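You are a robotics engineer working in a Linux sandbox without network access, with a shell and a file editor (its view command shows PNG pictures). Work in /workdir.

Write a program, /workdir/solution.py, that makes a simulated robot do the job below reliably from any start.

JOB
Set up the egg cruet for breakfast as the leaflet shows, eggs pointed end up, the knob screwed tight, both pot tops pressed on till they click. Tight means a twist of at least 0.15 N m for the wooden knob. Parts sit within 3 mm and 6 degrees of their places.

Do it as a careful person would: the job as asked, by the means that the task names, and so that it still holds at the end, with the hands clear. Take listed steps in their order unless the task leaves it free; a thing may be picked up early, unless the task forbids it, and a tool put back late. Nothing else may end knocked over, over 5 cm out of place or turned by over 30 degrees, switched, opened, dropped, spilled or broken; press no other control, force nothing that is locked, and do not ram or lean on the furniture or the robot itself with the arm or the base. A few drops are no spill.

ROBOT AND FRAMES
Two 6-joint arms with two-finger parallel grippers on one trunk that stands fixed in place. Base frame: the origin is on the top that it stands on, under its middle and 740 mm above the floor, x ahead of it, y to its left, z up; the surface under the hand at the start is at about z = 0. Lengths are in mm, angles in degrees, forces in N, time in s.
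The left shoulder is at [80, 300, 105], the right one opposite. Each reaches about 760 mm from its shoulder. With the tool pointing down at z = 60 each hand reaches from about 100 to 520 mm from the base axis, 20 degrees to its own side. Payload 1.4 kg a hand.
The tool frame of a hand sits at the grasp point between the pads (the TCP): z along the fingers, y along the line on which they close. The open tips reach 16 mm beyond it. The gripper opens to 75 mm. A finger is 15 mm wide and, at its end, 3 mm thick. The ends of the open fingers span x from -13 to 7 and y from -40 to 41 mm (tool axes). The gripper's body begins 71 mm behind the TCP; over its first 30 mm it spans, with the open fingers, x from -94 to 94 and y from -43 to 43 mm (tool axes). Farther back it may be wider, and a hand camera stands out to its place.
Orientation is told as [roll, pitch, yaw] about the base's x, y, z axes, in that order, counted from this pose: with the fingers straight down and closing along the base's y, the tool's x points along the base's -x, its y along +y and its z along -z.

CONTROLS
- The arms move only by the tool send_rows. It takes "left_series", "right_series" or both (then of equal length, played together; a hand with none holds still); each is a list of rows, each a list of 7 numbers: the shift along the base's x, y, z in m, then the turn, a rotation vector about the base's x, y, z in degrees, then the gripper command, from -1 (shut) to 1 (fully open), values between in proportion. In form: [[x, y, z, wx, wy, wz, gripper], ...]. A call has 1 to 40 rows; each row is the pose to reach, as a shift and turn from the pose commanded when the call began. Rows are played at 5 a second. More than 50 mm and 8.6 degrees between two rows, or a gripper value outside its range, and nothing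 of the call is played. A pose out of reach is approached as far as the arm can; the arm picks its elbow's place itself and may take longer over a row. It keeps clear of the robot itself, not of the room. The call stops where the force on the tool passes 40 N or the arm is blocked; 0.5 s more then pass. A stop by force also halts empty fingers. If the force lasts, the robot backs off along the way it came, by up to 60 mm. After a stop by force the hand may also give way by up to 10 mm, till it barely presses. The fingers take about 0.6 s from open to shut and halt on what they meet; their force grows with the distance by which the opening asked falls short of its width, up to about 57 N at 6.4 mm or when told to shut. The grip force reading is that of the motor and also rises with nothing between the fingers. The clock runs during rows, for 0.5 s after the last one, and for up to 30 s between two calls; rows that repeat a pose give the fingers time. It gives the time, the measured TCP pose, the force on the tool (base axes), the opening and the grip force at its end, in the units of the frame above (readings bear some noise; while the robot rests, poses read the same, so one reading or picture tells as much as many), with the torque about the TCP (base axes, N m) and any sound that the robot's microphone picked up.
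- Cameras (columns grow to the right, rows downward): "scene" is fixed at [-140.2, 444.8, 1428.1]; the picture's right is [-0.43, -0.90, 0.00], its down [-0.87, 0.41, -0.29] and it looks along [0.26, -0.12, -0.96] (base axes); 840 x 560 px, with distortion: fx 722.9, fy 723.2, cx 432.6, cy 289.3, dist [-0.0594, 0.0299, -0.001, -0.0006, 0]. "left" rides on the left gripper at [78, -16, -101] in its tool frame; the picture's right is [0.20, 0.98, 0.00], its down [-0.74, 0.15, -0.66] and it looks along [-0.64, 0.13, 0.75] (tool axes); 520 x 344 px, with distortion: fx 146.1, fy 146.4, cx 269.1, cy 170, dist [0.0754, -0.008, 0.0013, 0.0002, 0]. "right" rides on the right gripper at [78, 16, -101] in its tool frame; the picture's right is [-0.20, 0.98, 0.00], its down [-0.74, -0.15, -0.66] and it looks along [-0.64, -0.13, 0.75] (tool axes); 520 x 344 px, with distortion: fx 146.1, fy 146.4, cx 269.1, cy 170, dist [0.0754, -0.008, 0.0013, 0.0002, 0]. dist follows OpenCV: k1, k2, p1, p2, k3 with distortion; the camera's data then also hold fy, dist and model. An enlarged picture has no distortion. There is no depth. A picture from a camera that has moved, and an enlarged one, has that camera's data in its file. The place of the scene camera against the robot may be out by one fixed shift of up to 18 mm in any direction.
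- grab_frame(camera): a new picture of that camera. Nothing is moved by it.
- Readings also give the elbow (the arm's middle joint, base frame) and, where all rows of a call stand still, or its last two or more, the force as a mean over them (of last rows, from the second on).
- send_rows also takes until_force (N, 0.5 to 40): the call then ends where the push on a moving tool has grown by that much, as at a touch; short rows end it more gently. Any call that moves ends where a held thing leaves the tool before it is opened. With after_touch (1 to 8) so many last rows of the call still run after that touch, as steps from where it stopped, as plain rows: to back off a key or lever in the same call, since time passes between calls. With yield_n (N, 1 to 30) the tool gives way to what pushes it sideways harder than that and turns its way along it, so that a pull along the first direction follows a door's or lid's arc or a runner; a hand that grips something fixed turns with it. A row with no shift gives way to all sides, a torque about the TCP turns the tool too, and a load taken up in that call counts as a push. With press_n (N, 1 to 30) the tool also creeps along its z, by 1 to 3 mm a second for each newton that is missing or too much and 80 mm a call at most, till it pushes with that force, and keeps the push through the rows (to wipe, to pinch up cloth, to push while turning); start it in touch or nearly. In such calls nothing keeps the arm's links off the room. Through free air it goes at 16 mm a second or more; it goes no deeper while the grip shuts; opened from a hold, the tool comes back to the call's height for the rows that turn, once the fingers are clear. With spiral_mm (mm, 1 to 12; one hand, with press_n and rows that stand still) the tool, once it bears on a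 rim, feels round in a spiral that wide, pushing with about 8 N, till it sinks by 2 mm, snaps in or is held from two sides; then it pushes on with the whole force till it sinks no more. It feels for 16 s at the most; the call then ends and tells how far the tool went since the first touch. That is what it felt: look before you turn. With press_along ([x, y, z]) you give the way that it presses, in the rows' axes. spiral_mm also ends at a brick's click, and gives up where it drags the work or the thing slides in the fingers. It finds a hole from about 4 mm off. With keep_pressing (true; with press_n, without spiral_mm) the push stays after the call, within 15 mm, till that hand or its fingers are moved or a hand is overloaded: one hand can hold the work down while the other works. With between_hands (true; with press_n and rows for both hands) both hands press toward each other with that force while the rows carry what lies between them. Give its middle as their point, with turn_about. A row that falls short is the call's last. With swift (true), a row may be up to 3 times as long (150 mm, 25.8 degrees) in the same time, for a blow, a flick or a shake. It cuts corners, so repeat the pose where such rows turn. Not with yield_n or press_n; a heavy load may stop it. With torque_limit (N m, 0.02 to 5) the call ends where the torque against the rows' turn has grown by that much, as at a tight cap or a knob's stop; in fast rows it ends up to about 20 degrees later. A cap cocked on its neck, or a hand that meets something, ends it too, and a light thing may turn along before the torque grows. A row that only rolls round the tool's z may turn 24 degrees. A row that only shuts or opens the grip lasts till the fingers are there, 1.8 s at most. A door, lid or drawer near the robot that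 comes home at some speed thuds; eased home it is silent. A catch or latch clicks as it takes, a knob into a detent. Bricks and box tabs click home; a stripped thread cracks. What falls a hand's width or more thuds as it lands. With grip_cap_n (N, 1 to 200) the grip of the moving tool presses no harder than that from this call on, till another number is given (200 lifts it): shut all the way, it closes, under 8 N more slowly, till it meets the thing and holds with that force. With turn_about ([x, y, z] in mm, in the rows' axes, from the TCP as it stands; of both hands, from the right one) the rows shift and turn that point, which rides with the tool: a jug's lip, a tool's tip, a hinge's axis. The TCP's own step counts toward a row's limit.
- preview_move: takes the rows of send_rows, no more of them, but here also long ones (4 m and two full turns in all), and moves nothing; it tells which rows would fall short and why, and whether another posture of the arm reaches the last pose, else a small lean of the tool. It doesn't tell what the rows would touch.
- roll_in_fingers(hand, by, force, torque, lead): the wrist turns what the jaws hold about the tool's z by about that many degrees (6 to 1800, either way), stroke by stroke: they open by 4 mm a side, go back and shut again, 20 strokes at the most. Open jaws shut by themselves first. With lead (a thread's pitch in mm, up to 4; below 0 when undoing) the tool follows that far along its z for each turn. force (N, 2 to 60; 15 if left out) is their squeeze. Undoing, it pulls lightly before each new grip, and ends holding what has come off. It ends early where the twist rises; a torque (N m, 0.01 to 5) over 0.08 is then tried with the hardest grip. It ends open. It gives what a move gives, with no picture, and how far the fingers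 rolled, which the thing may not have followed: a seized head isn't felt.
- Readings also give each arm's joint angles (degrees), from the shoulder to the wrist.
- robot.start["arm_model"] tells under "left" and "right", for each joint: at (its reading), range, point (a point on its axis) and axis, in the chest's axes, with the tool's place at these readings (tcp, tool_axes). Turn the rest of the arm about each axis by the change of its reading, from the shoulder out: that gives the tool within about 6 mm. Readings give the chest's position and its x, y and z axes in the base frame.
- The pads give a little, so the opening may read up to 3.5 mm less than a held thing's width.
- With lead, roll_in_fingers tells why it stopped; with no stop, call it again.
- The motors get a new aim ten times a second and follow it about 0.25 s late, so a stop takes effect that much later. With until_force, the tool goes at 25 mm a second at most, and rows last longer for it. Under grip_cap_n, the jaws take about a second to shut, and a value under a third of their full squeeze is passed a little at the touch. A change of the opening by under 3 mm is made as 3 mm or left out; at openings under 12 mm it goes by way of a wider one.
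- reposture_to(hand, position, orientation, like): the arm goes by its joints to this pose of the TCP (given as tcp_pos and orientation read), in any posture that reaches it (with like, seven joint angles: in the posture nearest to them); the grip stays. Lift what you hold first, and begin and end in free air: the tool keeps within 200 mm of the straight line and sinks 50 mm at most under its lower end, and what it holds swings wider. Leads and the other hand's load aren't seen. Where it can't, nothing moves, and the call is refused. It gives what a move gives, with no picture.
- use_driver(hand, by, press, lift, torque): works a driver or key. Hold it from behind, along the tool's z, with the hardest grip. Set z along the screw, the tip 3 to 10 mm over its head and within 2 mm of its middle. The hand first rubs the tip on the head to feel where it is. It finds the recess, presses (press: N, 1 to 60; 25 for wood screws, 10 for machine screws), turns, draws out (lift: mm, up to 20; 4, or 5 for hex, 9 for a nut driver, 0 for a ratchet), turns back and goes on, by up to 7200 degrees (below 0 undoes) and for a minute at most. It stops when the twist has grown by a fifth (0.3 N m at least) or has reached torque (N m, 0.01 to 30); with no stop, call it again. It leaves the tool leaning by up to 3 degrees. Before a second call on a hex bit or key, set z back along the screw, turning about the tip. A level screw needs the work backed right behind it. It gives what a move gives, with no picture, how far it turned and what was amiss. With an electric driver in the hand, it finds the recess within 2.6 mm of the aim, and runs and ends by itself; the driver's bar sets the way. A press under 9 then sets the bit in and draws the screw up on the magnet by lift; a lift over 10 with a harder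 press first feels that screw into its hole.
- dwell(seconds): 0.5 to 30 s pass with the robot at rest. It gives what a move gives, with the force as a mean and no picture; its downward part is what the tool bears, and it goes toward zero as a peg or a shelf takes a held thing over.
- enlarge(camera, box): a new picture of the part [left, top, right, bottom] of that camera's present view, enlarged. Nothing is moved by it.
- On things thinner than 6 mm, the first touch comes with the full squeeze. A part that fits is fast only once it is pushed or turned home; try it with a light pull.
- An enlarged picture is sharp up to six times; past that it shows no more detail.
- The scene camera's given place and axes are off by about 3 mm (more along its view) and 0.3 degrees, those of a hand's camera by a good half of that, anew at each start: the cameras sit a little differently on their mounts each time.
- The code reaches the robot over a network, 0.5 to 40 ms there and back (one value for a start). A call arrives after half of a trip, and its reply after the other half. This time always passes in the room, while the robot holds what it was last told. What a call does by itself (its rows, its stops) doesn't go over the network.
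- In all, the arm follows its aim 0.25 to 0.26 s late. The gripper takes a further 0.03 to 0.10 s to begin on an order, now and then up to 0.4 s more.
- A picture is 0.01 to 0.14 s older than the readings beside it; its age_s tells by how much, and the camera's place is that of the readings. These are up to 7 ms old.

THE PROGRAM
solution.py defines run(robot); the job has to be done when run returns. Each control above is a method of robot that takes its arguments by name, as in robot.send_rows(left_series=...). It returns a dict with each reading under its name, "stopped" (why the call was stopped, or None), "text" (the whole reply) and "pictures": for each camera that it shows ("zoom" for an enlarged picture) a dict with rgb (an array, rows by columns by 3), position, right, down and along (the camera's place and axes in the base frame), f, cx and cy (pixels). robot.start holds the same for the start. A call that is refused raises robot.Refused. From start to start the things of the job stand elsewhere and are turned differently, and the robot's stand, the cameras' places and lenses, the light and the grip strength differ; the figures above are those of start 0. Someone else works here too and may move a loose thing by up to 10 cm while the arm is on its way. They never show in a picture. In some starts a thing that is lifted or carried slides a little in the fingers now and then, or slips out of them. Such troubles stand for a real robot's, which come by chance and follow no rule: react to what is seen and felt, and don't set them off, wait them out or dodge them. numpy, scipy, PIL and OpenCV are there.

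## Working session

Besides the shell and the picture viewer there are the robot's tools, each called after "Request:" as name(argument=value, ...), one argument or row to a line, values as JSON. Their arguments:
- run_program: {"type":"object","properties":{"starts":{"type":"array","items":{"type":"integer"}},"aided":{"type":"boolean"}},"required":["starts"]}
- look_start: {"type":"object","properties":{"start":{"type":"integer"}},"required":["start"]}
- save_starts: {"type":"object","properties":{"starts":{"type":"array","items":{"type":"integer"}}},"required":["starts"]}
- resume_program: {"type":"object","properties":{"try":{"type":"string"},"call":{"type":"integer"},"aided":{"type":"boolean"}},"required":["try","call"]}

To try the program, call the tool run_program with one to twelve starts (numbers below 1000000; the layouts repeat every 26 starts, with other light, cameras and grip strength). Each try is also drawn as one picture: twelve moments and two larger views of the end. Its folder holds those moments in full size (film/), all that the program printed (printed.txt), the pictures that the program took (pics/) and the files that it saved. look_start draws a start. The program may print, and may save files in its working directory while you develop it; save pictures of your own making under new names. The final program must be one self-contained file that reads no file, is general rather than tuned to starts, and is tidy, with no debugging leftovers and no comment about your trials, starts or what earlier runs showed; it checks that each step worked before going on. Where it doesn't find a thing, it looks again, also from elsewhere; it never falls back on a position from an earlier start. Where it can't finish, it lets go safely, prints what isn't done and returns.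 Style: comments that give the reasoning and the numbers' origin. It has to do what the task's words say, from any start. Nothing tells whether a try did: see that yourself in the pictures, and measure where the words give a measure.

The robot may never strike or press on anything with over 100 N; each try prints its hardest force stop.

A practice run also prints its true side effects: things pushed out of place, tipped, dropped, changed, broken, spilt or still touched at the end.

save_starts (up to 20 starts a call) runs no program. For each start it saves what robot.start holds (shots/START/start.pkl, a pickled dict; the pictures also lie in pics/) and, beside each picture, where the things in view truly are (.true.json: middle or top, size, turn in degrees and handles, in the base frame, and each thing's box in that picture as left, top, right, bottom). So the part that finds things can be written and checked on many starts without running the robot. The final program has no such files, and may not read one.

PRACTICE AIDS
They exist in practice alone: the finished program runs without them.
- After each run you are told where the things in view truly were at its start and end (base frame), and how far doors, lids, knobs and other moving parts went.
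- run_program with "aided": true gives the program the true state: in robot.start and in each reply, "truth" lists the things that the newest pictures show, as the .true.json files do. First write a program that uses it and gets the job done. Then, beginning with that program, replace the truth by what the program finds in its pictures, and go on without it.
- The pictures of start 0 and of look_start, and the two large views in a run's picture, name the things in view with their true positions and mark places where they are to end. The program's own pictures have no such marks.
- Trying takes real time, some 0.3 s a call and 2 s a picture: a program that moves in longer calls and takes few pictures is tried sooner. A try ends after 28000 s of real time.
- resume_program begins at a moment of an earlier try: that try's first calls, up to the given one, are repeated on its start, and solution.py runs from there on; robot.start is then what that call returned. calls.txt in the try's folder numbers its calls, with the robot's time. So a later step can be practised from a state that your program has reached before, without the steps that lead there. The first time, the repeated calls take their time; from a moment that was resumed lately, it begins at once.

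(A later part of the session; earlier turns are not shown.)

```bash
cd /workdir; cat src/e_scene.py src/f_bench.py src/h_scout.py
```

```text
# ---------------------------------------------------------------- searching pictures

LARGE = ("base", "tray", "leaflet", "block")
ROUND = ("column", "cup", "egg", "nest", "pot", "top", "knob")
# The tilts at which a part comes to rest when it is not standing, worked out from its outline.
LYING = {"column": (93,), "cup": (80, 180), "egg": (92,), "pot": (90,), "top": (90, 180), "knob": (90,),
         "spoon": (90, -90), "gallery": (161,)}
# Wide bounds on `Picture.colours`, lower and upper, for the things that may look so. Bare metal mirrors the trays.
PALETTE = {
    ("tray",): ((-1.5, 0.08, -0.05), (0.4, 0.6, 0.4)),
    ("block",): ((-1.5, 0.08, 0.16), (0.5, 0.7, 1.0)),
    ("leaflet",): ((-0.3, -0.08, -0.12), (1.5, 0.2, 0.2)),
    ("egg",): ((-0.9, 0.15, 0.12), (0.9, 0.8, 0.8)),
    ("cup",): ((-1.6, -3.0, -0.4), (0.5, -0.2, 0.2)),
    ("knob",): ((-3.0, 0.03, -0.15), (-0.35, 0.6, 0.4)),
    ("top", "silver"): ((-0.85, -0.14, -0.18), (1.5, 0.27, 0.4)),
    ("top", "gold"): ((-1.1, -0.05, 0.35), (1.5, 0.5, 3.0)),
    ("column", "spoon"): ((-1.6, -0.2, -0.2), (1.5, 0.45, 0.5)),
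    ("base", "gallery", "pot"): ((-3.0, -0.12, -0.2), (1.5, 0.27, 0.27)),
}
CELL = 24.0
TABLE = grid(np.arange(-24, 560, CELL), np.arange(-720, 721, CELL), 0)


def suits(kind, colours):
    return np.any([((colours > low) & (colours < high)).all(-1) for kinds, (low, high) in PALETTE.items() if kind in kinds], axis=0)


def box_around(picture, points, least):
    """The part of a picture that holds the points: of the picture's shape, and at least `least` pixels wide."""
    pixels = np.clip(picture.project(points), 0, picture.size)
    size = picture.size * min(1.0, max(least / picture.size[0], *(1.15 * np.ptp(pixels, axis=0) / picture.size)))
    corner = np.clip((pixels.min(0) + pixels.max(0) - size) / 2, 0, picture.size - size)
    return np.r_[corner, corner + size].astype(int).tolist()


def close_box(picture, points):
    """A box around the points that gives up to 3.5 pixels a mm; enlarging is sharp up to six times."""
    scale = picture.f[0] / picture.camera.local(points)[:, 2].mean()
    return box_around(picture, points, picture.size[0] * max(scale / 3.5, 1 / 6))


def tiles_over(picture, cells):
    """Boxes to enlarge, with the table cells that each shows whole, at about 1.2 pixels a mm."""
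    if not len(cells):
        return
    scale = picture.f[0] / np.median(picture.camera.local(cells)[:, 2])
    size = picture.size * np.clip(scale / 1.2, 1 / 6, 0.6)
    corners = grid(*[np.linspace(0, 1, 21)] * 2) * (picture.size - size)
    pixels = np.clip(picture.project(cells[:, None] + grid((-36, 36), (-36, 36), (0, 50))), 0, picture.size)
    shows = ((pixels.min(1) >= corners[:, None] - 1) & (pixels.max(1) <= corners[:, None] + size + 1)).all(-1)
    while shows.sum(1).max() > 2:
        best = np.argmax(shows @ (1 / np.sqrt(shows.sum(0) + 1)))
        yield np.r_[corners[best], corners[best] + size].astype(int).tolist(), cells[shows[best]]
        shows[:, shows[best]] = False


@functools.lru_cache(maxsize=None)
def extent(kind):
    return np.array([np.min([s.low for s in SHAPES[kind]], axis=0), np.max([s.high for s in SHAPES[kind]], axis=0)])


def size_of(kind):
    return np.ptp(extent(kind), axis=0)


@functools.lru_cache(maxsize=None)
def resting(kind, tilt):
    """The pose of a thing that rests at this tilt with its middle over the origin."""
    pose = turn(Y, float(tilt))
    if tilt and kind in LYING:
        pose[:3, 3] = -carry(pose, extent(kind)).mean(0)
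        pose[2, 3] -= carry(pose, np.concatenate([s.start for s in SHAPES[kind]]))[:, 2].min()
    return pose


def search(picture, kind, solids, tilt, cells):
    """Slides a thing's outline over the table cells in every turn. Returns the best scores and their poses."""
    size = size_of(kind).max()
    around = cells[:, None] + grid(*[np.linspace(-1, 1, 5) * max(size / 4, 14)] * 2, 12)
    cells = cells[suits(kind, picture.colours(around)).sum(1) > 2]
    if not len(cells):
        return []
    step = 6.0 if kind in LARGE else 2.0
    period = 360 if tilt % 180 or solids != SHAPES[kind] else 0 if kind in ROUND else 90 if kind == "gallery" else 180
    yaws = np.linspace(0, period, int(np.radians(period) * size / 3 / step) + 1, endpoint=False)
    offsets = grid(*[np.arange(step - CELL, CELL, 2 * step) / 2] * 2, 0)
    span = min(np.median(norm(cells - picture.camera.p, axis=1)) / 7, 100 * step)
    patches = np.unique(np.round(cells[:, :2] / span), axis=0, return_inverse=True)[1].ravel()
    hits = []
    for patch in range(patches.max() + 1):
        spots = (cells[patches == patch, None] + offsets).reshape(-1, 3)
        middle = spots.mean(0)
        scale = picture.f[0] / picture.camera.local(middle)[2]
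        slides = np.float32(np.c_[np.ones(len(spots)), picture.project(spots) - picture.project(middle), spots - middle])
        scores = np.zeros((len(yaws), len(spots)))
        for k, yaw in enumerate(yaws):
            probe = Thing(kind, frame(middle) @ turn(Z, yaw) @ resting(kind, tilt), solids=solids)
            edges = Edges(picture, [probe], [], max(size * scale / 14, 2.0))
            if len(edges.owner) > 15:
                # Perspective makes the outline grow and shear as it slides.
                points = np.vstack([edges.world(), middle])
                flow = picture.project(points + np.eye(3)[:, None]) - picture.project(points)
                effects = [edges.pixels, *np.eye(2)[:, None] + 0 * edges.pixels, *flow[:, :-1] - flow[:, -1:]]
                pixels = np.tensordot(slides, np.float32(effects), 1)
                scores[k] = edges.support(pixels, 2 if step * scale < 3.5 else 3) * min(1.0, len(edges.owner) / 30)
        for _ in range(3):
            k, i = np.unravel_index(np.argmax(scores), scores.shape)
            hits.append((scores[k, i], frame(spots[i]) @ turn(Z, yaws[k]) @ resting(kind, tilt)))
            scores[:, norm(spots - spots[i], axis=1) < size / 2] = 0.0
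    return hits
# ---------------------------------------------------------------- what lies on the table

# In the order of searching: what is large or has a colour of its own comes first and explains edges away for the rest.
WANTED = {"base": 1, "tray": 2, "leaflet": 1, "block": 1, "cup": 4, "egg": 4, "gallery": 1, "column": 1, "pot": 2,
          "top": 2, "knob": 1, "spoon": 4}
# These are only in the way, and are not missed if they can't be made out.
SCENERY = ("nest", "leaflet")
# Two of a kind, and which of their colour figures is the greater for the second: brightness or yellowness.
PAIRS = {"pot": ("pepper", "salt", 0), "top": ("silver", "gold", 2)}
# By how many degrees a part may turn in the fingers between two looks, about the tool's axes. An egg's turn hardly shows.
LOOSENESS = {"egg": (0.1, 0.1, 0.0), "gallery": (0.7, 3.0, 2.0), "spoon": (3.0, 3.0, 3.0)}
# Pictures don't tell how these are turned about their own axis. A spoon seen from the front looks the same within
# 5 degrees; the hole that it came from tells better.
SPINLESS = ROUND + ("spoon",)


def resting_doubt(thing, mm, close=False):
    """A thing that stands on something known can only be off along the table, and in its turn if that shows.

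    Just how a fallen part lies can only be told from a `close` picture.
    """
    spin = min(130 / np.abs(thing.R @ size_of(thing.kind))[:2].max(), 3.0)
    if thing.kind in LYING and tilt_of(thing.pose) > 3:
        return mm * np.array([1, 1, 0.6 * close, spin * close, spin * close, spin])
    return mm * np.array([1, 1, 0, 0, 0, spin * (thing.kind not in SPINLESS)])


def gauge(arm, picture):
    """Finds how the held part sits in the fingers, unless the picture shows it just as before.

    A bright part mirrors what it nears, and edges behind it then pass for its own. So only the first three
    pictures of a grip count, and they count together, as the part stays while the background changes.
    """
    picture = copy.copy(picture)
    picture.camera = Thing("camera", arm.mount)
    part, hand = Thing(arm.held.kind, arm.in_hand), Thing("hand", solids=hand_solids(arm.width), margin=0.5)
    doubt = np.eye(6)
    doubt[:3, 3:] = np.radians(np.cross(np.eye(3), part.p)).T
    doubt *= (1.0, 0.3, 1.0) + LOOSENESS.get(part.kind, (0.7, 3.0, 0.0))
    if part.kind == "spoon":
        doubt[:, 3:] = doubt[:, 3:] @ part.R * (1, 1, 0)
    part.doubt = doubt / 1000
    unmoved = fit([picture], [part], [hand], [part], (0.8,))
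    part.doubt = doubt * (4 if unmoved < 0.3 else 1.5)
    hunt([picture], part, [hand])
    arm.held.score, arm.held.count = max(part.score, unmoved), part.count
    say("  held %.2f %.2f" % (unmoved, part.score), "SLID" * int(part.score > unmoved + 0.15 and len(arm.album) > 0), change(arm.in_hand, part.pose), arm.width)  #DEV
    if part.score > unmoved + 0.15 or not arm.album:
        arm.album, arm.in_hand = [], part.pose
    if len(arm.album) < 3:
        arm.album.append(picture)
        part.pose, part.doubt = arm.in_hand, doubt
        fit(arm.album, [part], [hand], [part], (3.0, 2.5, 1.5, 0.8))
        arm.in_hand = part.pose
    arm.held.pose = arm.tool @ arm.in_hand


def middle_of(kind, pose):
    return carry(pose, extent(kind)).mean(0)


def alike(find, known):
    """Whether a find is too near a known thing of its kind, or too like its counterpart in colour, to be another one."""
    kind = find.kind
    return (norm(middle_of(kind, find.pose) - middle_of(kind, known.pose)) < 0.8 * np.median(size_of(kind))
            or kind in PAIRS and abs(find.colour - known.colour)[PAIRS[kind][2]] < 0.25)


class Bench:
    """The arms and the things, kept up to date with the cameras."""

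    def __init__(self, robot):
        self.robot = robot
        self.arms = [Arm(robot, hand) for hand in SIDE]
        self.stand, self.table = Thing("stand", margin=5.0), Thing("table")
        self.eye = Thing("camera", camera_pose(robot.start["pictures"]["scene"]))
        self.parts = [Thing(kind, name=name) for kind, number in WANTED.items() for name in PAIRS.get(kind, [kind] * number)[:number]]
        for part in self.parts:
            part.known = False
        self.vacated, self.shunned, self.ring_shades = [], [], []
        self.busy, self.tight = (None, None), False

    @property
    def things(self):
        return [t for t in self.parts if t.root.known]

    @property
    def missing(self):
        return [t for t in self.parts if not t.known and t.kind not in SCENERY]

    def all(self, kind):
        return [t for t in self.things if kind in (t.kind, t.name)]

    def one(self, kind):
        return next(t for t in self.parts if kind in (t.kind, t.name))

    def other(self, arm):
        return self.arms[arm is self.arms[0]]

    def perch(self, thing):
        """A seat just where the thing is now."""
        host, depth = (thing.seat.host, thing.seat.depth) if thing.seat else (self.table, 0.0)
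        return Seat(host, inv(host.pose) @ thing.pose, depth)

    def holes(self):
        """The block's holes, for a spoon with its hollow toward the robot."""
        return [Seat(self.one("block"), frame((0, y, 76.0 - COLLAR)), COLLAR) for y in (-75, -25, 25, 75)]

    def steps(self):
        """The leaflet, picture by picture: a part's name and its seats."""
        base, white = self.one("base"), RING_X * np.sign(np.median(self.ring_shades or [1.0]))
        yield "column", [Seat(base, shift(Z, PLATE), ROD_TOP - PLATE)]
        yield "cup", [Seat(base, frame(p), 13.0) for p in grid((PEG_XY, -PEG_XY), (PEG_XY, -PEG_XY), PLATE)]
        yield "salt", [Seat(base, frame((white, 0, PLATE)), 9.2)]
        yield "pepper", [Seat(base, frame((-white, 0, PLATE)), 9.2)]
        yield "silver", [Seat(self.one("salt"), shift(Z, 46.0), 8.0)]
        yield "gold", [Seat(self.one("pepper"), shift(Z, 46.0), 8.0)]
        yield "egg", [Seat(cup, shift(Z, 25.5), 19.5) for cup in self.parts if cup.kind == "cup"]
        yield "gallery", [Seat(base, shift(Z, 96.0), ROD_TOP - 96.0)]
        yield "knob", [Seat(base, shift(Z, KNOB_HOME), ROD_TOP - KNOB_HOME)]
        yield "spoon", [Seat(self.one("gallery"), turn(Z, 90.0 * k) @ frame((-SLOT_X, 0, 6.0 - COLLAR)), COLLAR) for k in range(4)]

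    def racks(self, part):
        """The empty seats in which a part that can't stand by itself may wait."""
        if part.kind == "spoon":
            seats = dict(self.steps())["spoon"] + self.holes()
            seats = [Seat(s.host, s.local @ turn(Z, way), s.depth) for s in seats for way in (0.0, 180.0)]
        else:
            seats = [Seat(nest, np.eye(4), 12.0) for nest in self.all("nest") if part.kind == "egg"]
        return [s for s in seats if self.vacant(s, part)]

    def vacant(self, seat, part):
        return all(t is part or norm(t.p - seat.pose[:3, 3]) > 20 for t in self.all(part.kind))

    def floor(self, points):
        """The points set down on the table, a tray or the base's plate."""
        points = points * (1, 1, 0)
        for thing in self.all("tray") + self.all("base"):
            inside = (np.abs(thing.local(points)) < extent(thing.kind)[1])[..., :2].all(-1)
            points = points + inside[..., None] * Z * (PLATE if thing.kind == "base" else TRAY_FLOOR)
        return points

    def lose(self, thing):
        say("LOST", thing.name, thing.p, thing.score, thing.count)  #DEV
        self.vacated.append((thing.kind, thing.pose))
        if thing.kind == "tray" or thing.root.kind == "nest":
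            # Nests are part of their tray and too faint to be found, but for the eggs in them.
            self.parts = [t for t in self.parts if t.kind != "nest" or any(egg.root is t for egg in self.all("egg") if egg is not thing)]
        thing.known, thing.seat, thing.parent = False, None, None

    def picture(self, name, camera, box=None):
        if box is None:
            return Picture(self.robot.grab_frame(camera=name)["pictures"][name], camera)
        return Picture(self.robot.enlarge(camera=name, box=box)["pictures"]["zoom"], camera)

    def remoteness(self, points):
        """How far points are outside the likely zone: around trays and base, and around where a missing thing last was."""
        zones = [(t.p, 350) for t in self.all("tray") + self.all("base")]
        zones += [(np.array([330, y, 0]), 350) for y in (-330, 0, 330) if len(zones) < 3]
        zones += [(t.p, 150) for t in self.missing if t.p.any()]
        return np.maximum(np.min([norm((points - centre)[..., :2], axis=-1) - radius for centre, radius in zones], axis=0), 0)

    def scan(self, name, whole, cells, screens, thorough):
        """Searches table cells for the missing things: large ones in a camera's whole picture, the rest in enlarged tiles."""
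        around = TABLE[(cKDTree(cells).query(TABLE)[0] < 120) & whole.holds(whole.project(TABLE))]
        for kind in LARGE:
            self.recognise(kind, name, whole, [(whole, around)], screens, thorough)
        if name == "scene" or self.missing:
            cells = cells[thorough | (self.remoteness(cells) == 0)]
< truncated lines 281-360 >
..."""
        upright, pose = tilt_of(found.pose) < 5, found.pose
        if upright:
            pose = frame(middle_of(part.kind, pose) - middle_of(part.kind, np.eye(4))) @ turn(Z, yaw_of(pose))
        if not found.seat:
            lowest = carry(pose, np.concatenate([s.start for s in part.solids]))[:, 2].min()
            pose = shift(Z, self.floor(middle_of(part.kind, pose))[2] - lowest * (part.kind in LYING) - pose[2, 3] * (part.kind in LARGE)) @ pose
        if part.kind == "tray":
            for thing in [t for t in self.things if found.distance(t.p + 2 * Z) < 0 and t.root.p[2] < 1]:
                thing.pose = shift(Z, TRAY_FLOOR) @ thing.pose
        if part.kind in ("base", "block") and part.R[:, 0] @ pose[:3, 0] < 0:
            pose = pose @ turn(Z, 180.0)
        move = pose @ inv(part.pose)
        for rider in [t for t in self.parts if t.root is part]:
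            rider.pose = move @ rider.pose
        part.known, part.seat, part.colour, part.doubt = True, found.seat, found.colour, resting_doubt(part, 2.5)
        if part.kind == "egg" and tilt_of(pose) < 60 and not part.seat:
            nest = Thing("nest", frame(self.floor(part.world(20 * Z))), (2.5, 2.5, 0, 0, 0, 0))
            self.parts = [t for t in self.parts if t.kind != "nest" or norm(t.p - nest.p) > 30] + [nest]
            part.seat, part.doubt = Seat(nest, inv(nest.pose) @ pose, 12.0), part.doubt * (not upright)
        if part.kind == "block" and not any(k == "spoon" for k, _ in self.vacated):
            for spoon, hole in zip([t for t in self.missing if t.kind == "spoon"], self.holes()):
                spoon.known, spoon.seat, spoon.pose, spoon.doubt = True, hole, hole.pose, resting_doubt(spoon, 1.0)

    def align_eye(self, pictures, screens):
        """Fits the scene camera to the known things.

        At first it sets the frame itself, but its given height may be 18 mm off; how large the things look tells by how much.
        Later the hands know better, and it shows what has been moved meanwhile.
        """
        loose = [t for t in self.things if not t.seat and all(arm.held is not t for arm in self.arms)]
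        if loose and self.arms[0].sightings:
            self.eye.doubt = np.array([10.0, 10.0, 10.0, 0.4, 0.4, 0.4])
            fit(pictures, loose, screens + self.things, [self.eye], (10, 7, 5, 3, 2))
            say("recheck", *[f'{t.name}{t.score:.2f}' for t in loose])  #DEV
            for thing in loose:
                if thing.count > 30 and thing.score < 0.2 and thing.kind not in SCENERY:
                    self.lose(thing)
        elif loose and not self.eye.doubt.any():
            self.eye.doubt = np.array([0, 0, 10.0, 0.2, 0.2, 0])
            for thing in self.things:
                thing.doubt, thing.parent = resting_doubt(thing, 10.0), thing.seat and thing.root
            fit(pictures, loose, screens + self.things, [self.eye] + loose, (5, 3, 2, 1.2, 0.8))
            for thing in self.things:
                thing.doubt = resting_doubt(thing, 1.5)
            say("eye", self.eye.p - self.robot.start["pictures"]["scene"]["position"], np.array([t.score for t in loose]))  #DEV

    def find_fingers(self, arm):
        """The camera sits some millimetres off its given place; the open fingers show by how much."""
        camera = Thing("camera", arm.mount, (2.5, 2.5, 2.5, 0, 0, 0))
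        whole = Picture(self.robot.start["pictures"][arm.hand], camera)
        close = self.picture(arm.hand, camera, box_around(whole, grid((-10, 8), (-50, 50), (20, -15)), 90))
        roots = Thing("hand", solids=[box(40, 70, -40, -22, at=(-30, 0, 0))])
        if fit([close], fingertips(arm.width), [roots], [camera], (8, 6, 4, 3, 2, 1, 0.7)) > 0.55:
            arm.mount = camera.pose
            return True
        return False

    def look(self, arm, *details):
        """Fits the camera's pose, the things in view and the held one to a new picture, and notes what has gone.

        Each of the details, a set of points, gets an enlarged picture too. Returns the pictures and what hides things.
        """
        self.robot.state(self, "look", arm.hand, details)  #DEV
        camera, held = arm.camera(), arm.held
        wide = self.picture(arm.hand, camera)
        hand = Thing("hand", solids=hand_solids(arm.width), margin=0.5)
        screens = [hand, self.stand, self.other(arm).body(self.other(arm).q)] + [held] * bool(held)
        things = [t for t in self.things if t not in (held, self.other(arm).held)]
        for thing in things + screens:
            thing.parent = camera if thing in (held, hand) else thing.seat and thing.root
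        expected = camera.pose

        def attempt(swivel, blur=(3.0, 2.0, 1.0)):
            camera.pose = frame(arm.tool[:3, 3], rot(swivel)) @ frame(-arm.tool[:3, 3]) @ expected
            hand.pose = camera.pose @ inv(arm.mount)
            if held:
                held.pose = hand.pose @ arm.in_hand
            return fit([wide], things, screens, [camera], blur) if blur else 0.0

        attempt(np.zeros(3), ())
        bare, novice = not things or len(Edges(wide, things, screens).owner) < 100, len(arm.sightings) < 3
        if not bare and (novice or attempt(np.zeros(3)) < 0.45):
            attempt(np.zeros(3), ())
            swivels = [np.zeros(3)] + swivel_search(wide, things, screens, arm.tool[:3, 3], 8.0 if novice else 2.0)
            if attempt(max(swivels, key=attempt)) < 0.25 and novice:
                raise Lost(f"the {arm.hand} camera does not show what it should")
        pictures = [wide] + [self.picture(arm.hand, camera, box_around(wide, points, 120)) for points in details]
        score = 0  #DEV
        if things:
            fit(pictures, things, screens, [camera] + things, (3.0, 2.0, 1.2, 0.8) if details else (2.0, 1.2, 0.8))
            score = sum(t.score * t.count for t in things) / max(sum(t.count for t in things), 1)  #DEV
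            arm.learn(camera)
        for thing in things:
            # Halved certainty, since the things' errors are not independent; and never quite certain.
            thing.doubt = np.minimum(thing.doubt, np.maximum(2 * np.sqrt(np.diag(thing.covariance)), resting_doubt(thing, 0.5)))
        say("look", arm.hand, "%.2f" % score, "BARE" * bare, "cam", change(expected @ inv(arm.mount), arm.tool), *[f'{t.name}{t.score:.2f}/{t.count:.0f}' for t in things if t.count > 12 and t.score < 0.35])  #DEV
        if held:
            gauge(arm, pictures[-1])
        self.robot.fitted(pictures, things + [held] * bool(held), screens)  #DEV
        self.compare_rings(wide, screens + things)
        for thing in sorted(things, key=lambda t: t.seat is not None):
            if thing.root.known and thing.count > 12 and thing.score < 0.28 and norm(thing.p - camera.p) < 380:
                self.second_look(arm.hand, wide, thing, screens + self.things)
        return pictures, screens

    def second_look(self, name, wide, thing, screens):
        """A thing's edges were not where they should be: is it only a little off, too hidden to tell, or gone?"""
        points = thing.world(thing.skin(6.0))
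        if thing.kind in SCENERY or wide.shows(points, [s for s in screens if s.root is not thing]).mean() < 0.3:
            return
        pictures = [wide, self.picture(name, wide.camera, box_around(wide, points, 130))]
        placed = thing.seat and thing.root.kind == "base"
        double = Thing(thing.kind, thing.pose, resting_doubt(thing, 0.7 if placed else 4.0))
        hunt(pictures, double, [s for s in screens if s is not thing])
        thing.score = double.score
        say("  second look", thing.name, double.score, double.count, change(thing.pose, double.pose))  #DEV
        if double.count > 30 and double.score < (0.18 if placed else 0.3):
            self.lose(thing)
        elif not placed:
            move = double.pose @ inv(thing.pose)
            for rider in [thing] if thing.kind == "spoon" else [t for t in self.things if t.root is thing.root]:
                rider.pose = move @ rider.pose

    def compare_rings(self, picture, screens):
        """Notes how much lighter the ring on the base's +x side looks than the other; shine misleads a single picture."""
        base = self.one("base")
        rings = [base.world(skin(solid, 3.0)) + 0.6 * Z for solid in SHAPES["base"][3:5]]
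        seen = [picture.shows(ring, [s for s in screens if s is not base]) for ring in rings]
        if base.known and min(s.mean() for s in seen) > 0.4 and not any(pot.seat for pot in self.all("pot")):
            self.ring_shades.append(np.subtract(*[np.median(picture.colours(r[s])[:, 0]) for r, s in zip(rings, seen)]))
# ---------------------------------------------------------------- moving about and looking around

class Scout(Bench):
    def travel(self, arm, goal):
        self.follow(arm, way_to(self, arm, goal))

    def follow(self, arm, corners):
        say("travel", arm.hand, len(corners), corners[-1].round())  #DEV
        arrived = arm.play(rows_along(corners, 0.7 if arm.held else 1.0))
        arm.rest = np.eye(4)
        if not arrived:
            raise Trouble(f"the {arm.hand} hand was stopped on its way: {arm.reply['stopped']}")
        if np.abs(arm.q - corners[-1]).max() > 6:
            raise Trouble(f"the {arm.hand} hand did not get where it was sent")

    def park(self, arm):
        goal = posture(55.0 * SIDE[arm.hand])
        if np.abs(arm.q - goal).max() > 10:
            self.travel(arm, goal)

    def calibrate(self, arm):
        """Looks at the known things from four unlike postures, which tells most of the arm's errors."""
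        offsets = np.array([t.p for t in self.things if t.kind != "leaflet"] + [(330, 0, 0)]) - arm.foot[:3, 3]
        x, y, _ = np.exp(-norm(offsets, axis=1) / 120) @ offsets
        swing, fingers = np.clip(np.degrees(np.arctan2(y, x)), -45, 45), False
        for by, reach, heading, lean in ((0, 260, 0, 20), (-15, 280, 50, 35), (15, 330, -50, 35), (0, 380, 0, 25)):
            self.travel(arm, posture(swing + by, reach, 190.0, heading, lean))
            fingers = fingers or self.find_fingers(arm)
            try:
                self.look(arm)
            except Lost:
                continue
        say("errors", fingers, arm.errors)  #DEV

    def scene_scans(self, thorough):
        """Searches with the scene camera, the arms swung aside one way and then another. Returns which cells it saw."""
        whole = Picture(self.robot.start["pictures"]["scene"], self.eye)
        searched = np.zeros(len(TABLE), bool)
        for _ in range(3):
            left = ~searched & whole.shows(TABLE + 15 * Z, [self.stand] + self.all("leaflet")) & (thorough | (self.remoteness(TABLE) == 0))
            cells, parks = TABLE[left], {}
            for arm in self.arms:
                choices = [posture(swing * SIDE[arm.hand]) for swing in (55, 35, 75, 15, 95, -5, 115, -35)]
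                parks[arm] = min(choices, key=lambda q: arm.body(q).hides(cells + 15 * Z, self.eye.p) @ (1 + 2 * (cells[:, 0] > 180)))
            bodies = [arm.body(q) for arm, q in parks.items()]
            corners = cells[:, None] + grid((-15, 15), (-15, 15), 15)
            searched[left] = whole.shows(corners.reshape(-1, 3), bodies).reshape(-1, 4).all(1)
            if (searched & left).sum() < 12:
                break
            for arm in sorted(self.arms, key=lambda a: -parks[a][0] * SIDE[a.hand]):
                self.travel(arm, parks[arm])
            self.scan("scene", self.picture("scene", self.eye), TABLE[searched & left], [self.stand] + bodies, thorough)
            if not self.missing:
                break
        return searched

    def in_range(self, picture, screens):
        """Which table cells a hand camera shows well enough to search them."""
        inside = picture.holds(picture.project(TABLE + 20 * Z), 25)
        return inside & picture.shows(TABLE + 20 * Z, screens) & (norm(TABLE - picture.camera.p, axis=1) < 420)

    def hand_scan(self, arm, cells, thorough):
        (wide,), screens = self.look(arm)
        cells = TABLE[cells & self.in_range(wide, screens)]
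        if len(cells):
            self.scan(arm.hand, wide, cells, screens, thorough)

    def sweep(self, hope, thorough):
        """Searches with the hand cameras, first where `hope`, a weight for each table cell, is greatest."""
        stations, shows = [], []
        for arm, swing, reach, heading in itertools.product(self.arms, range(-45, 116, 20), (220, 330), (0, -65, 65)):
            q = posture(swing * SIDE[arm.hand], reach, 175.0, heading, 15.0)
            picture = Picture(self.robot.start["pictures"][arm.hand], Thing("camera", arm.tool_at(q) @ arm.mount))
            hand = Thing("hand", arm.tool_at(q), solids=hand_solids(arm.width), margin=8.0)
            if np.isfinite(posture_costs(arm, q)) and not arm.held:
                stations.append((arm, q))
                shows.append(self.in_range(picture, [hand, self.stand] + self.things))
        shows, times = np.array(shows), np.zeros(len(TABLE))
        for _ in range(10 if thorough else 6):
            best = np.argmax(shows @ (hope * 0.1 ** times))
            arm, q = stations[best]
            self.park(self.other(arm))
            self.travel(arm, q)
            self.hand_scan(arm, times < 3, thorough)
            if not self.missing:
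                break
            times += shows[best]
            shows[best] = False

    def survey(self, nearby=None):
        """Finds what is missing: with the camera of a hand that is `nearby`, then the scene camera, then both hands'."""
        self.robot.state(self, "bring", "survey")  #DEV
        if nearby and self.missing:
            self.hand_scan(nearby, cKDTree([t.p * (1, 1, 0) for t in self.missing]).query(TABLE)[0] < 150, False)
            if not self.missing:
                return
        for thorough in (False, True):
            searched = self.scene_scans(thorough)
            say("missing", [t.name for t in self.missing])  #DEV
            if not all(arm.sightings for arm in self.arms):
                for arm in self.arms:
                    self.park(self.other(arm))
                    self.calibrate(arm)
                # The scene camera set the frame that everything is known in; the arms tell where the robot stands in it.
                self.stand.pose = frame(np.mean([arm.errors[:3] for arm in self.arms], axis=0) * (1, 1, 0))
            if self.missing:
                unseen = ~searched | np.any([t.hides(TABLE + 20 * Z, self.eye.p) for t in self.things], axis=0)
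                landmarks = [t.p for t in self.missing if t.p.any()] or [t.p for t in self.all("tray")] + [(330, 0, 0)]
                self.sweep((0.15 + unseen) * np.exp(-(cKDTree(landmarks).query(TABLE)[0] / (300 + 200 * thorough)) ** 2), thorough)
            self.robot.state(self, "bring", "surveyed")  #DEV
            if not self.missing:
                return
        raise Hopeless("found no " + ", ".join(t.name for t in self.missing))
```

```bash
cd /workdir; sed -n 138,232p src/f_bench.py; cat runs/026_start58/say.txt | cut -c1-220; ls runs/026_start58 runs/026_start58/pics | head -30
```

```text
        for thing in self.all("tray") + self.all("base"):
            inside = (np.abs(thing.local(points)) < extent(thing.kind)[1])[..., :2].all(-1)
            points = points + inside[..., None] * Z * (PLATE if thing.kind == "base" else TRAY_FLOOR)
        return points

    def lose(self, thing):
        say("LOST", thing.name, thing.p, thing.score, thing.count)  #DEV
        self.vacated.append((thing.kind, thing.pose))
        if thing.kind == "tray" or thing.root.kind == "nest":
            # Nests are part of their tray and too faint to be found, but for the eggs in them.
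            self.parts = [t for t in self.parts if t.kind != "nest" or any(egg.root is t for egg in self.all("egg") if egg is not thing)]
        thing.known, thing.seat, thing.parent = False, None, None

    def picture(self, name, camera, box=None):
        if box is None:
            return Picture(self.robot.grab_frame(camera=name)["pictures"][name], camera)
        return Picture(self.robot.enlarge(camera=name, box=box)["pictures"]["zoom"], camera)

    def remoteness(self, points):
        """How far points are outside the likely zone: around trays and base, and around where a missing thing last was."""
        zones = [(t.p, 350) for t in self.all("tray") + self.all("base")]
        zones += [(np.array([330, y, 0]), 350) for y in (-330, 0, 330) if len(zones) < 3]
        zones += [(t.p, 150) for t in self.missing if t.p.any()]
        return np.maximum(np.min([norm((points - centre)[..., :2], axis=-1) - radius for centre, radius in zones], axis=0), 0)

    def scan(self, name, whole, cells, screens, thorough):
        """Searches table cells for the missing things: large ones in a camera's whole picture, the rest in enlarged tiles."""
        around = TABLE[(cKDTree(cells).query(TABLE)[0] < 120) & whole.holds(whole.project(TABLE))]
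        for kind in LARGE:
            self.recognise(kind, name, whole, [(whole, around)], screens, thorough)
        if name == "scene" or self.missing:
            cells = cells[thorough | (self.remoteness(cells) == 0)]
            tiles = [(self.picture(name, whole.camera, box), some) for box, some in tiles_over(whole, cells)]
            if name == "scene":
                self.align_eye([whole] + [tile for tile, _ in tiles], screens)
            for kind in [k for k in WANTED if k not in LARGE]:
                self.recognise(kind, name, whole, tiles, screens, thorough)

    def candidates(self, part, tilts, tiles, screens):
        """Where the tiles seem to show the part, with all that sits in it; the most convincing first."""
        kind = part.kind
        riders = [t for t in self.parts if t.seat and t.root is part]
        solids = part.solids + [s.carried(inv(part.pose) @ t.pose) for t in riders for s in t.solids]
        # What has gone astray may also sit in a seat.
        seats = [s for s in dict(self.steps()).get(part.name, []) if self.vacant(s, part)] + self.racks(part)
        seats = [s for s in seats if s.host.root.known and any(k == kind for k, _ in self.vacated)]
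        hits, tried = [], []
        for picture, cells in tiles:
            # The leaflet stands behind the base; elsewhere, walls and doors look much like it.
            cells = self.floor(cells[(kind != "leaflet") | (norm(cells - self.one("base").p - 200 * X, axis=1) < 160)])
            hits += [(*hit, None, picture) for tilt in tilts for hit in search(picture, kind, solids, tilt, cells)]
            hits += [(1.0, s.pose, s, picture) for s in seats if picture.holds(picture.project(s.pose[:3, 3]), 30)]
        for score, pose, seat, picture in sorted(hits, key=lambda hit: -hit[0]):
            if score < 0.15 or len(tried) > WANTED[kind] * len(tilts) + len(seats) + 8:
                break
            thing = Thing(kind, pose, solids=solids)
            body = thing.skin(max(4.0, size_of(kind).max() // 20))
            body = thing.world(0.7 * body + 0.3 * body.mean(0))
            if any(norm(change(t.pose, pose) * (1, 1, 1, 0.2, 0.2, 0.2)) < size_of(kind).max() / 4 for t in tried):
                continue
            seen = picture.shows(body + 3 * Z, screens)
            if seen.mean() < 0.3 or (not seat and any((t.distance(body + 3 * Z) < -0.5).mean() > 0.06 for t in self.things)):
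                continue
            thing.seat, thing.colour = seat, np.median(picture.colours(body[seen]), axis=0)
            if riders or suits(kind, thing.colour):
                thing.doubt = resting_doubt(thing, 1.0 if seat else 4.0) + (0, 0, 6.0 * (kind in LARGE), 0, 0, 0)
                self.rate(thing, picture, screens, (2.0, 1.2, 0.8))
                tried.append(thing)
        return sorted(tried, key=lambda t: -t.score)

    def rate(self, thing, picture, screens, blur):
        """Fits a find and scores it, about 1 for a true one. Edges that are hidden or belong to a known thing prove nothing."""
        fit([picture], [thing], screens, [thing], blur)
        edges, explained = Edges(picture, [thing], screens), cKDTree(Edges(picture, self.things + [self.stand], [], 2.0).pixels)
        new = (explained.query(edges.pixels)[0] > 2.0).sum() / max(len(Edges(picture, [thing], []).owner), 20)
        thing.score = (thing.score + edges.weakest_support()) * min(1.0, new / 0.6) if new else 0.0

    def recognise(self, kind, name, whole, tiles, screens, thorough):
        """Searches for the missing things of one kind. A `thorough` search takes less for granted and accepts more."""
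        wanted = [t for t in self.parts if t.kind == kind and not t.known]
        astray = [pose for k, pose in self.vacated if k == kind]
        if not wanted or (kind == "leaflet" and not self.all("base")):
            return
        # Only the knob is laid out on its side, and spoons stand in their block; what has gone astray may lie anyhow.
        tilts = {"leaflet": (30,), "spoon": ()}.get(kind, (0,)) + LYING.get(kind, ()) * bool(thorough or astray or kind == "knob")
        screens, close_ups = screens + self.things, []
        found = [t for t in self.candidates(wanted[0], tilts, tiles, screens) if t.score > 0.55][:len(wanted) * len(tilts) + 3]
        first = {t: t.score for t in found}  #DEV
        for thing in found:
            if kind not in LARGE:
                # Only a closer picture tells a standing part from a lying one, or from a chance pattern.
                points = thing.world(thing.skin(4.0))
                close = next((p for p in close_ups if p.holds(p.project(points), 20).all()), None)
                close_ups.append(close or self.picture(name, whole.camera, close_box(whole, points)))
                thing.doubt = resting_doubt(thing, 2.0, True) + np.array([0, 0, 1.5, 4, 4, 0]) * bool(astray and not thing.seat)
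2 travel left 2 [115. -14.  96.  73.  -0.   0.]
4 travel right 2 [-115.  -14.   96.   73.    0.   -0.]
7 cand base 0.94>0.94@271,87/0
7 cand tray 1.28>1.28@319,353/0 1.27>1.27@342,-226/0
7 cand leaflet 1.35>1.35@518,83/30
7 cand block 1.08>1.08@446,-225/0
13 eye [0.   0.   6.64] [0.61 0.86 0.78 0.8  0.66]
15 cand cup 1.22>1.20@317,269/0 1.10>1.18@223,440/0
17 cand egg 1.43>1.44@412,353/0 1.42>1.43@317,354/0 1.36>1.36@413,437/0
18 cand gallery 1.04>1.21@339,-158/0
19 cand column 1.03>1.14@411,268/0
21 cand pot 1.25>1.16@354,-251/0 0.91>1.00@354,-318/0 0.56>0.39@232,-160/0
23 cand top 1.12>1.25@210,-248/0 0.80>1.04@248,-317/0 0.59>0.40@319,-555/0
24 cand knob 0.89>1.13@239,-166/0
24 travel right 2 [-55. -14.  96.  73.  -0.   0.]
25 travel left 2 [ 35. -14.  96.  73.   0.  -0.]
31 cand cup 1.24>1.20@222,270/0
31 missing ['cup', 'egg']
31 travel left 2 [ -4. -10.  98.  71.  -0.  -0.]
34 look left 0.62  cam [ 4.87 -3.34 -3.02  0.51  2.6   0.69]
34 travel left 2 [-30. -10. 100.  70.  30.  56.]
36 look left 0.64  cam [ 1.44  3.03 -0.65  0.45  0.05 -0.36] nest0.29/19
36 travel left 2 [ 20.   1.  91.  68. -29. -54.]
38 look left 0.63  cam [-0.27 -0.58 -0.21 -0.64  0.   -0.25] salt0.30/24
38 travel left 2 [-4. 12. 77. 66.  0.  0.]
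40 look left 0.76  cam [-0.32 -0.69  0.69  0.06  0.04 -0.16]
40 errors True [16.53 -2.6   1.9   0.02 -0.39 -0.04 -0.16  0.49  0.7   2.03  0.32  0.49 -0.04 -0.22 -0.    0.01 -0.1   0.01]
40 travel left 2 [ 55. -14.  96.  73.   0.  -0.]
41 travel right 2 [ 20. -10.  98.  71.  -0.   0.]
44 look right 0.62  cam [ 3.09 -7.69 -3.01 -0.26  3.46  1.2 ] column0.34/61
44 travel right 2 [ -6. -10. 100.  70.  30.  56.]
46 look right 0.56  cam [ 1.67  1.19  0.48 -0.05 -0.2   0.17] cup0.30/26 cup0.34/39 column0.23/28 spoon0.23/17
47   second look spoon 0.44 89.0 [-0.42 -0.94  0.    0.    0.   -0.  ]
47 travel right 2 [ 43.   1.  91.  68. -29. -54.]
49 look right 0.69  cam [ 0.56 -1.32 -1.96 -0.22  0.48  0.07]
49 travel right 2 [20. 12. 77. 66. -0. -0.]
51 look right 0.71  cam [-0.46  1.36  1.39 -0.1   0.29  0.  ]
51 errors True [15.04 -6.19  3.05 -0.26  0.17 -0.06 -0.23  0.11  0.68  2.38  1.52  1.17  0.07  0.02 -0.06  0.02  0.11 -0.01]
51 travel right 2 [-55. -14.  96.  73.  -0.   0.]
52 travel left 2 [ -5. -12. 103.  83.  14.  64.]
54 look left 0.63  cam [-0.27 -1.    1.32 -0.33 -0.18  0.26] nest0.15/17
62 cand egg 1.25>1.22@317,438/0
62 travel left 2 [ 55. -14.  96.  73.   0.  -0.]
63 travel right 2 [-15. -12. 103.  83. -14. -64.]
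65 look right 0.71  cam [ 0.4   0.49 -0.34  0.24 -0.23 -0.11]
70 travel right 2 [ 45. -12. 103.  83.  14.  64.]
73 look right 0.65  cam [-0.23  0.81 -0.92 -0.27 -0.58 -0.23]
78 travel right 2 [-55. -14.  96.  73.  -0.   0.]
80 travel left 2 [ 75. -12. 103.  83. -14. -64.]
82 look left 0.58  cam [-0.78 -0.06 -0.85 -0.82 -0.04 -0.14] nest0.25/18 nest0.33/25
89 travel left 2 [ 55. -14.  96.  73.   0.  -0.]
90 travel right 2 [-75. -12. 103.  83. -14. -64.]
92 look right 0.00 BARE cam [-0.  0. -0. -0. -0. -0.]
93 travel right 2 [-55. -14.  96.  73.  -0.   0.]
94 travel left 2 [-45.  12.  78.  83.  14.  64.]
96 look left 0.59  cam [ 1.09  1.58 -1.3   0.14 -0.17 -0.01] nest0.27/17 nest0.26/16 nest0.26/15 nest0.19/16
102 travel left 2 [115. -14.  96.  73.  -0.   0.]
104 travel right 2 [-115.  -14.   96.   73.    0.   -0.]
113 recheck base0.76 tray0.89 tray0.79 leaflet0.79 block0.75 cup0.84 cup0.80 cup0.87 gallery0.70 column0.68 salt0.82 pepper0.67 gold0.73 silver0.60 knob0.63 nest0.76 nest0.81 nest0.77 nest0.78
113 travel left 2 [ 35. -14.  96.  73.   0.  -0.]
114 travel right 2 [-35. -14.  96.  73.  -0.   0.]
118 recheck base0.74 tray0.88 tray0.82 leaflet0.83 block0.74 cup0.80 cup0.00 cup0.85 gallery0.71 column0.44 salt0.82 pepper0.66 gold0.66 silver0.62 knob0.61 nest0.75 nest0.79 nest0.66 nest0.00
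118 missing ['cup']
118 travel right 2 [-55. -14.  96.  73.  -0.   0.]
119 travel left 2 [ -5. -12. 103.  83.  14.  64.]
121 look left 0.63  cam [ 0.24 -0.03  1.69 -0.59  0.07 -0.08] nest0.29/24 nest0.25/20
127 travel left 2 [ 55. -14.  96.  73.   0.  -0.]
128 travel right 2 [-35. -12. 103.  83. -14. -64.]
130 look right 0.95 BARE cam [-0.65  0.28 -0.18  0.05  0.12  0.05]
136 travel right 2 [ 45. -12. 103.  83.  14.  64.]
139 look right 0.62  cam [ 0.    0.49 -0.65 -0.08 -0.38 -0.19] cup0.32/26
146 travel right 2 [-55. -14.  96.  73.  -0.   0.]
148 travel left 2 [ 55. -12. 103.  83.  14.  64.]
150 look left 0.67  cam [-0.65  0.91 -1.72 -0.37 -0.04  0.07]
156 travel left 2 [ 15. -12. 103.  83. -14. -64.]
159 look left 0.58  cam [-0.46  1.17  0.55  0.05 -0.17  0.03]
165 travel left 2 [ 55. -14.  96.  73.   0.  -0.]
166 travel right 2 [-75. -12. 103.  83.  14.  64.]
168 look right 0.63  cam [-1.36  0.88  1.11 -0.01 -0.07 -0.04]
174 travel right 2 [-15.  12.  78.  83.  14.  64.]
176 look right 0.56  cam [ 1.63 -1.06 -1.66  0.2   0.04  0.01] cup0.33/32 cup0.35/45 spoon0.27/13
181 travel right 2 [-55. -14.  96.  73.  -0.   0.]
182 travel left 2 [-45. -12. 103.  83. -14. -64.]
185 look left 0.62  cam [-0.52  4.    0.27 -0.11 -0.09  0.11] spoon0.29/14
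190 travel left 2 [ 55. -14.  96.  73.   0.  -0.]
192 travel right 2 [-115.  -12.  103.   83.  -14.  -64.]
195 look right 0.00 BARE cam [-0.  0.  0.  0.  0.  0.]
197 travel right 2 [-55. -14.  96.  73.  -0.   0.]
199 travel left 2 [35. 12. 78. 83. 14. 64.]
201 look left 0.66  cam [ 0.86 -0.07 -0.49 -0.01 -0.03  0.01]
208 TROUBLE found no cup
208 travel left 2 [115. -14.  96.  73.  -0.   0.]
209 travel right 2 [-75. -14.  96.  73.   0.   0.]
218 recheck base0.73 tray0.92 tray0.85 leaflet0.80 block0.79 cup0.71 cup0.81 cup0.74 gallery0.73 column0.51 salt0.78 pepper0.63 gold0.67 silver0.59 knob0.64 nest0.75 nest0.80 nest0.79 nest0.81
218 travel right 2 [-115.  -14.   96.   73.    0.   -0.]
219 travel left 2 [ 35. -14.  96.  73.   0.  -0.]
223 recheck base0.73 tray0.87 tray0.88 leaflet0.81 block0.78 cup0.72 cup0.00 cup0.74 gallery0.71 column0.44 salt0.80 pepper0.67 gold0.61 silver0.54 knob0.59 nest0.77 nest0.75 nest0.78 nest0.00
223 missing ['cup']
223 travel right 2 [-55. -14.  96.  73.  -0.   0.]
224 travel left 2 [ -5. -12. 103.  83.  14.  64.]
226 look left 0.61  cam [-0.47 -0.59  1.4  -0.4  -0.11  0.05] nest0.24/24 nest0.31/18 nest0.16/21
233 travel left 2 [ 55. -14.  96.  73.   0.  -0.]
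234 travel right 2 [-35. -12. 103.  83. -14. -64.]
236 look right 0.88 BARE cam [ 0.16  0.3  -0.08  0.04 -0.02  0.03]
241 travel right 2 [ 45. -12. 103.  83.  14.  64.]
244 look right 0.65  cam [ 0.25 -0.22  0.23 -0.13 -0.3  -0.32]
250 travel right 2 [-55. -14.  96.  73.  -0.   0.]
252 travel left 2 [ 75. -12. 103.  83. -14. -64.]
254 look left 0.58  cam [-1.12  0.25  0.47 -0.23  0.09 -0.04] nest0.26/19 nest0.31/15
261 travel left 2 [ 35.  12.  78.  83. -14. -64.]
263 look left 0.56  cam [ 0.43  1.63  0.11 -0.28  0.18  0.09] gallery0.34/88 spoon0.24/16 spoon0.34/15
270 travel left 2 [ 55. -14.  96.  73.   0.  -0.]
271 travel right 2 [-35.  12.  78.  83.  14.  64.]
273 look right 0.59  cam [-0.05 -1.3  -0.38  0.17 -0.07 -0.27] column0.32/49 silver0.34/29 spoon0.28/18
276 travel left 2 [115. -14.  96.  73.  -0.   0.]
277 travel right 2 [-115.  -14.   96.   73.    0.   -0.]
288 recheck base0.67 tray0.88 tray0.85 leaflet0.84 block0.77 cup0.78 cup0.83 cup0.68 gallery0.74 column0.60 salt0.72 pepper0.65 gold0.67 silver0.58 knob0.62 nest0.71 nest0.74 nest0.79 nest0.79
288 travel right 2 [-55. -14.  96.  73.  -0.   0.]
289 travel left 2 [ 35. -14.  96.  73.   0.  -0.]
293 recheck base0.68 tray0.90 tray0.84 leaflet0.85 block0.77 cup0.77 cup0.00 cup0.71 gallery0.73 column0.47 salt0.73 pepper0.64 gold0.65 silver0.54 knob0.66 nest0.75 nest0.79 nest0.79 nest0.00
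293 travel right 2 [-15. -14.  96.  73.   0.   0.]
294 travel left 2 [-35. -14.  96.  73.  -0.   0.]
298 recheck base0.65 tray0.81 tray0.87 leaflet0.84 block0.77 cup0.00 cup0.78 cup0.00 gallery0.74 column0.82 salt0.71 pepper0.64 gold0.65 silver0.57 knob0.60 nest0.72 nest0.63 nest0.77 nest0.73
298 missing ['cup']
298 travel left 2 [ 55. -14.  96.  73.   0.  -0.]
299 travel right 2 [-35. -12. 103.  83. -14. -64.]
301 look right 0.92 BARE cam [-0.11  0.73 -0.2   0.13  0.05  0.06]
307 travel right 2 [-55. -14.  96.  73.  -0.   0.]
308 travel left 2 [ -5. -12. 103.  83.  14.  64.]
310 look left 0.62  cam [ 0.02 -1.13  1.32 -0.34 -0.01  0.19] nest0.22/17 nest0.28/18
316 travel left 2 [ 55. -14.  96.  73.   0.  -0.]
317 travel right 2 [ 45. -12. 103.  83.  14.  64.]
320 look right 0.62  cam [ 0.13 -0.45  0.17  0.01 -0.2  -0.28] cup0.26/20 cup0.33/25
328 travel right 2 [-55. -14.  96.  73.  -0.   0.]
330 travel left 2 [ 55. -12. 103.  83.  14.  64.]
332 look left 0.63  cam [-0.32  0.15 -1.17 -0.21  0.3  -0.16]
338 travel left 2 [ 15. -12. 103.  83. -14. -64.]
341 look left 0.59  cam [-0.2  -0.27 -0.09  0.08 -0.31 -0.02] nest0.33/21
347 travel left 2 [ 55. -14.  96.  73.   0.  -0.]
348 travel right 2 [-75. -12. 103.  83.  14.  64.]
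350 look right 0.63  cam [-0.73  1.1   1.19 -0.09 -0.01 -0.07]
356 travel right 2 [-15.  12.  78.  83.  14.  64.]
358 look right 0.56  cam [ 1.73 -0.7  -1.03 -0.03  0.06  0.01] cup0.34/32 spoon0.32/13
363 travel right 2 [-55. -14.  96.  73.  -0.   0.]
364 travel left 2 [-45. -12. 103.  83. -14. -64.]
367 look left 0.53  cam [ 0.61 -0.15 -0.35  0.09 -0.03 -0.18]
372 travel left 2 [ 55. -14.  96.  73.   0.  -0.]
374 travel right 2 [-115.  -12.  103.   83.  -14.  -64.]
377 look right 0.00 BARE cam [ 0.  0.  0.  0. -0.  0.]
379 travel right 2 [-55. -14.  96.  73.  -0.   0.]
381 travel left 2 [ 35.  12.  78.  83. -14. -64.]
383 look left 0.56  cam [ 0.13  0.87 -0.03 -0.13  0.1   0.15] spoon0.23/15 spoon0.30/17 nest0.35/20
390 TROUBLE found no cup
390 travel left 2 [ 55. -14.  96.  73.   0.  -0.]
391 cpu 68.26 361 MB
runs/026_start58:
calls.txt
film
film.png
log.pkl
pics
printed.txt
say.txt
solution.py
states.pkl

runs/026_start58/pics:
000_left.json
000_left.png
000_right.json
000_right.png
000_scene.json
000_scene.png
009_scene.json
009_scene.png
010_zoom.json
010_zoom.png
012_zoom.json
012_zoom.png
013_zoom.json
013_zoom.png
014_zoom.json
014_zoom.png
015_zoom.json
015_zoom.png
```

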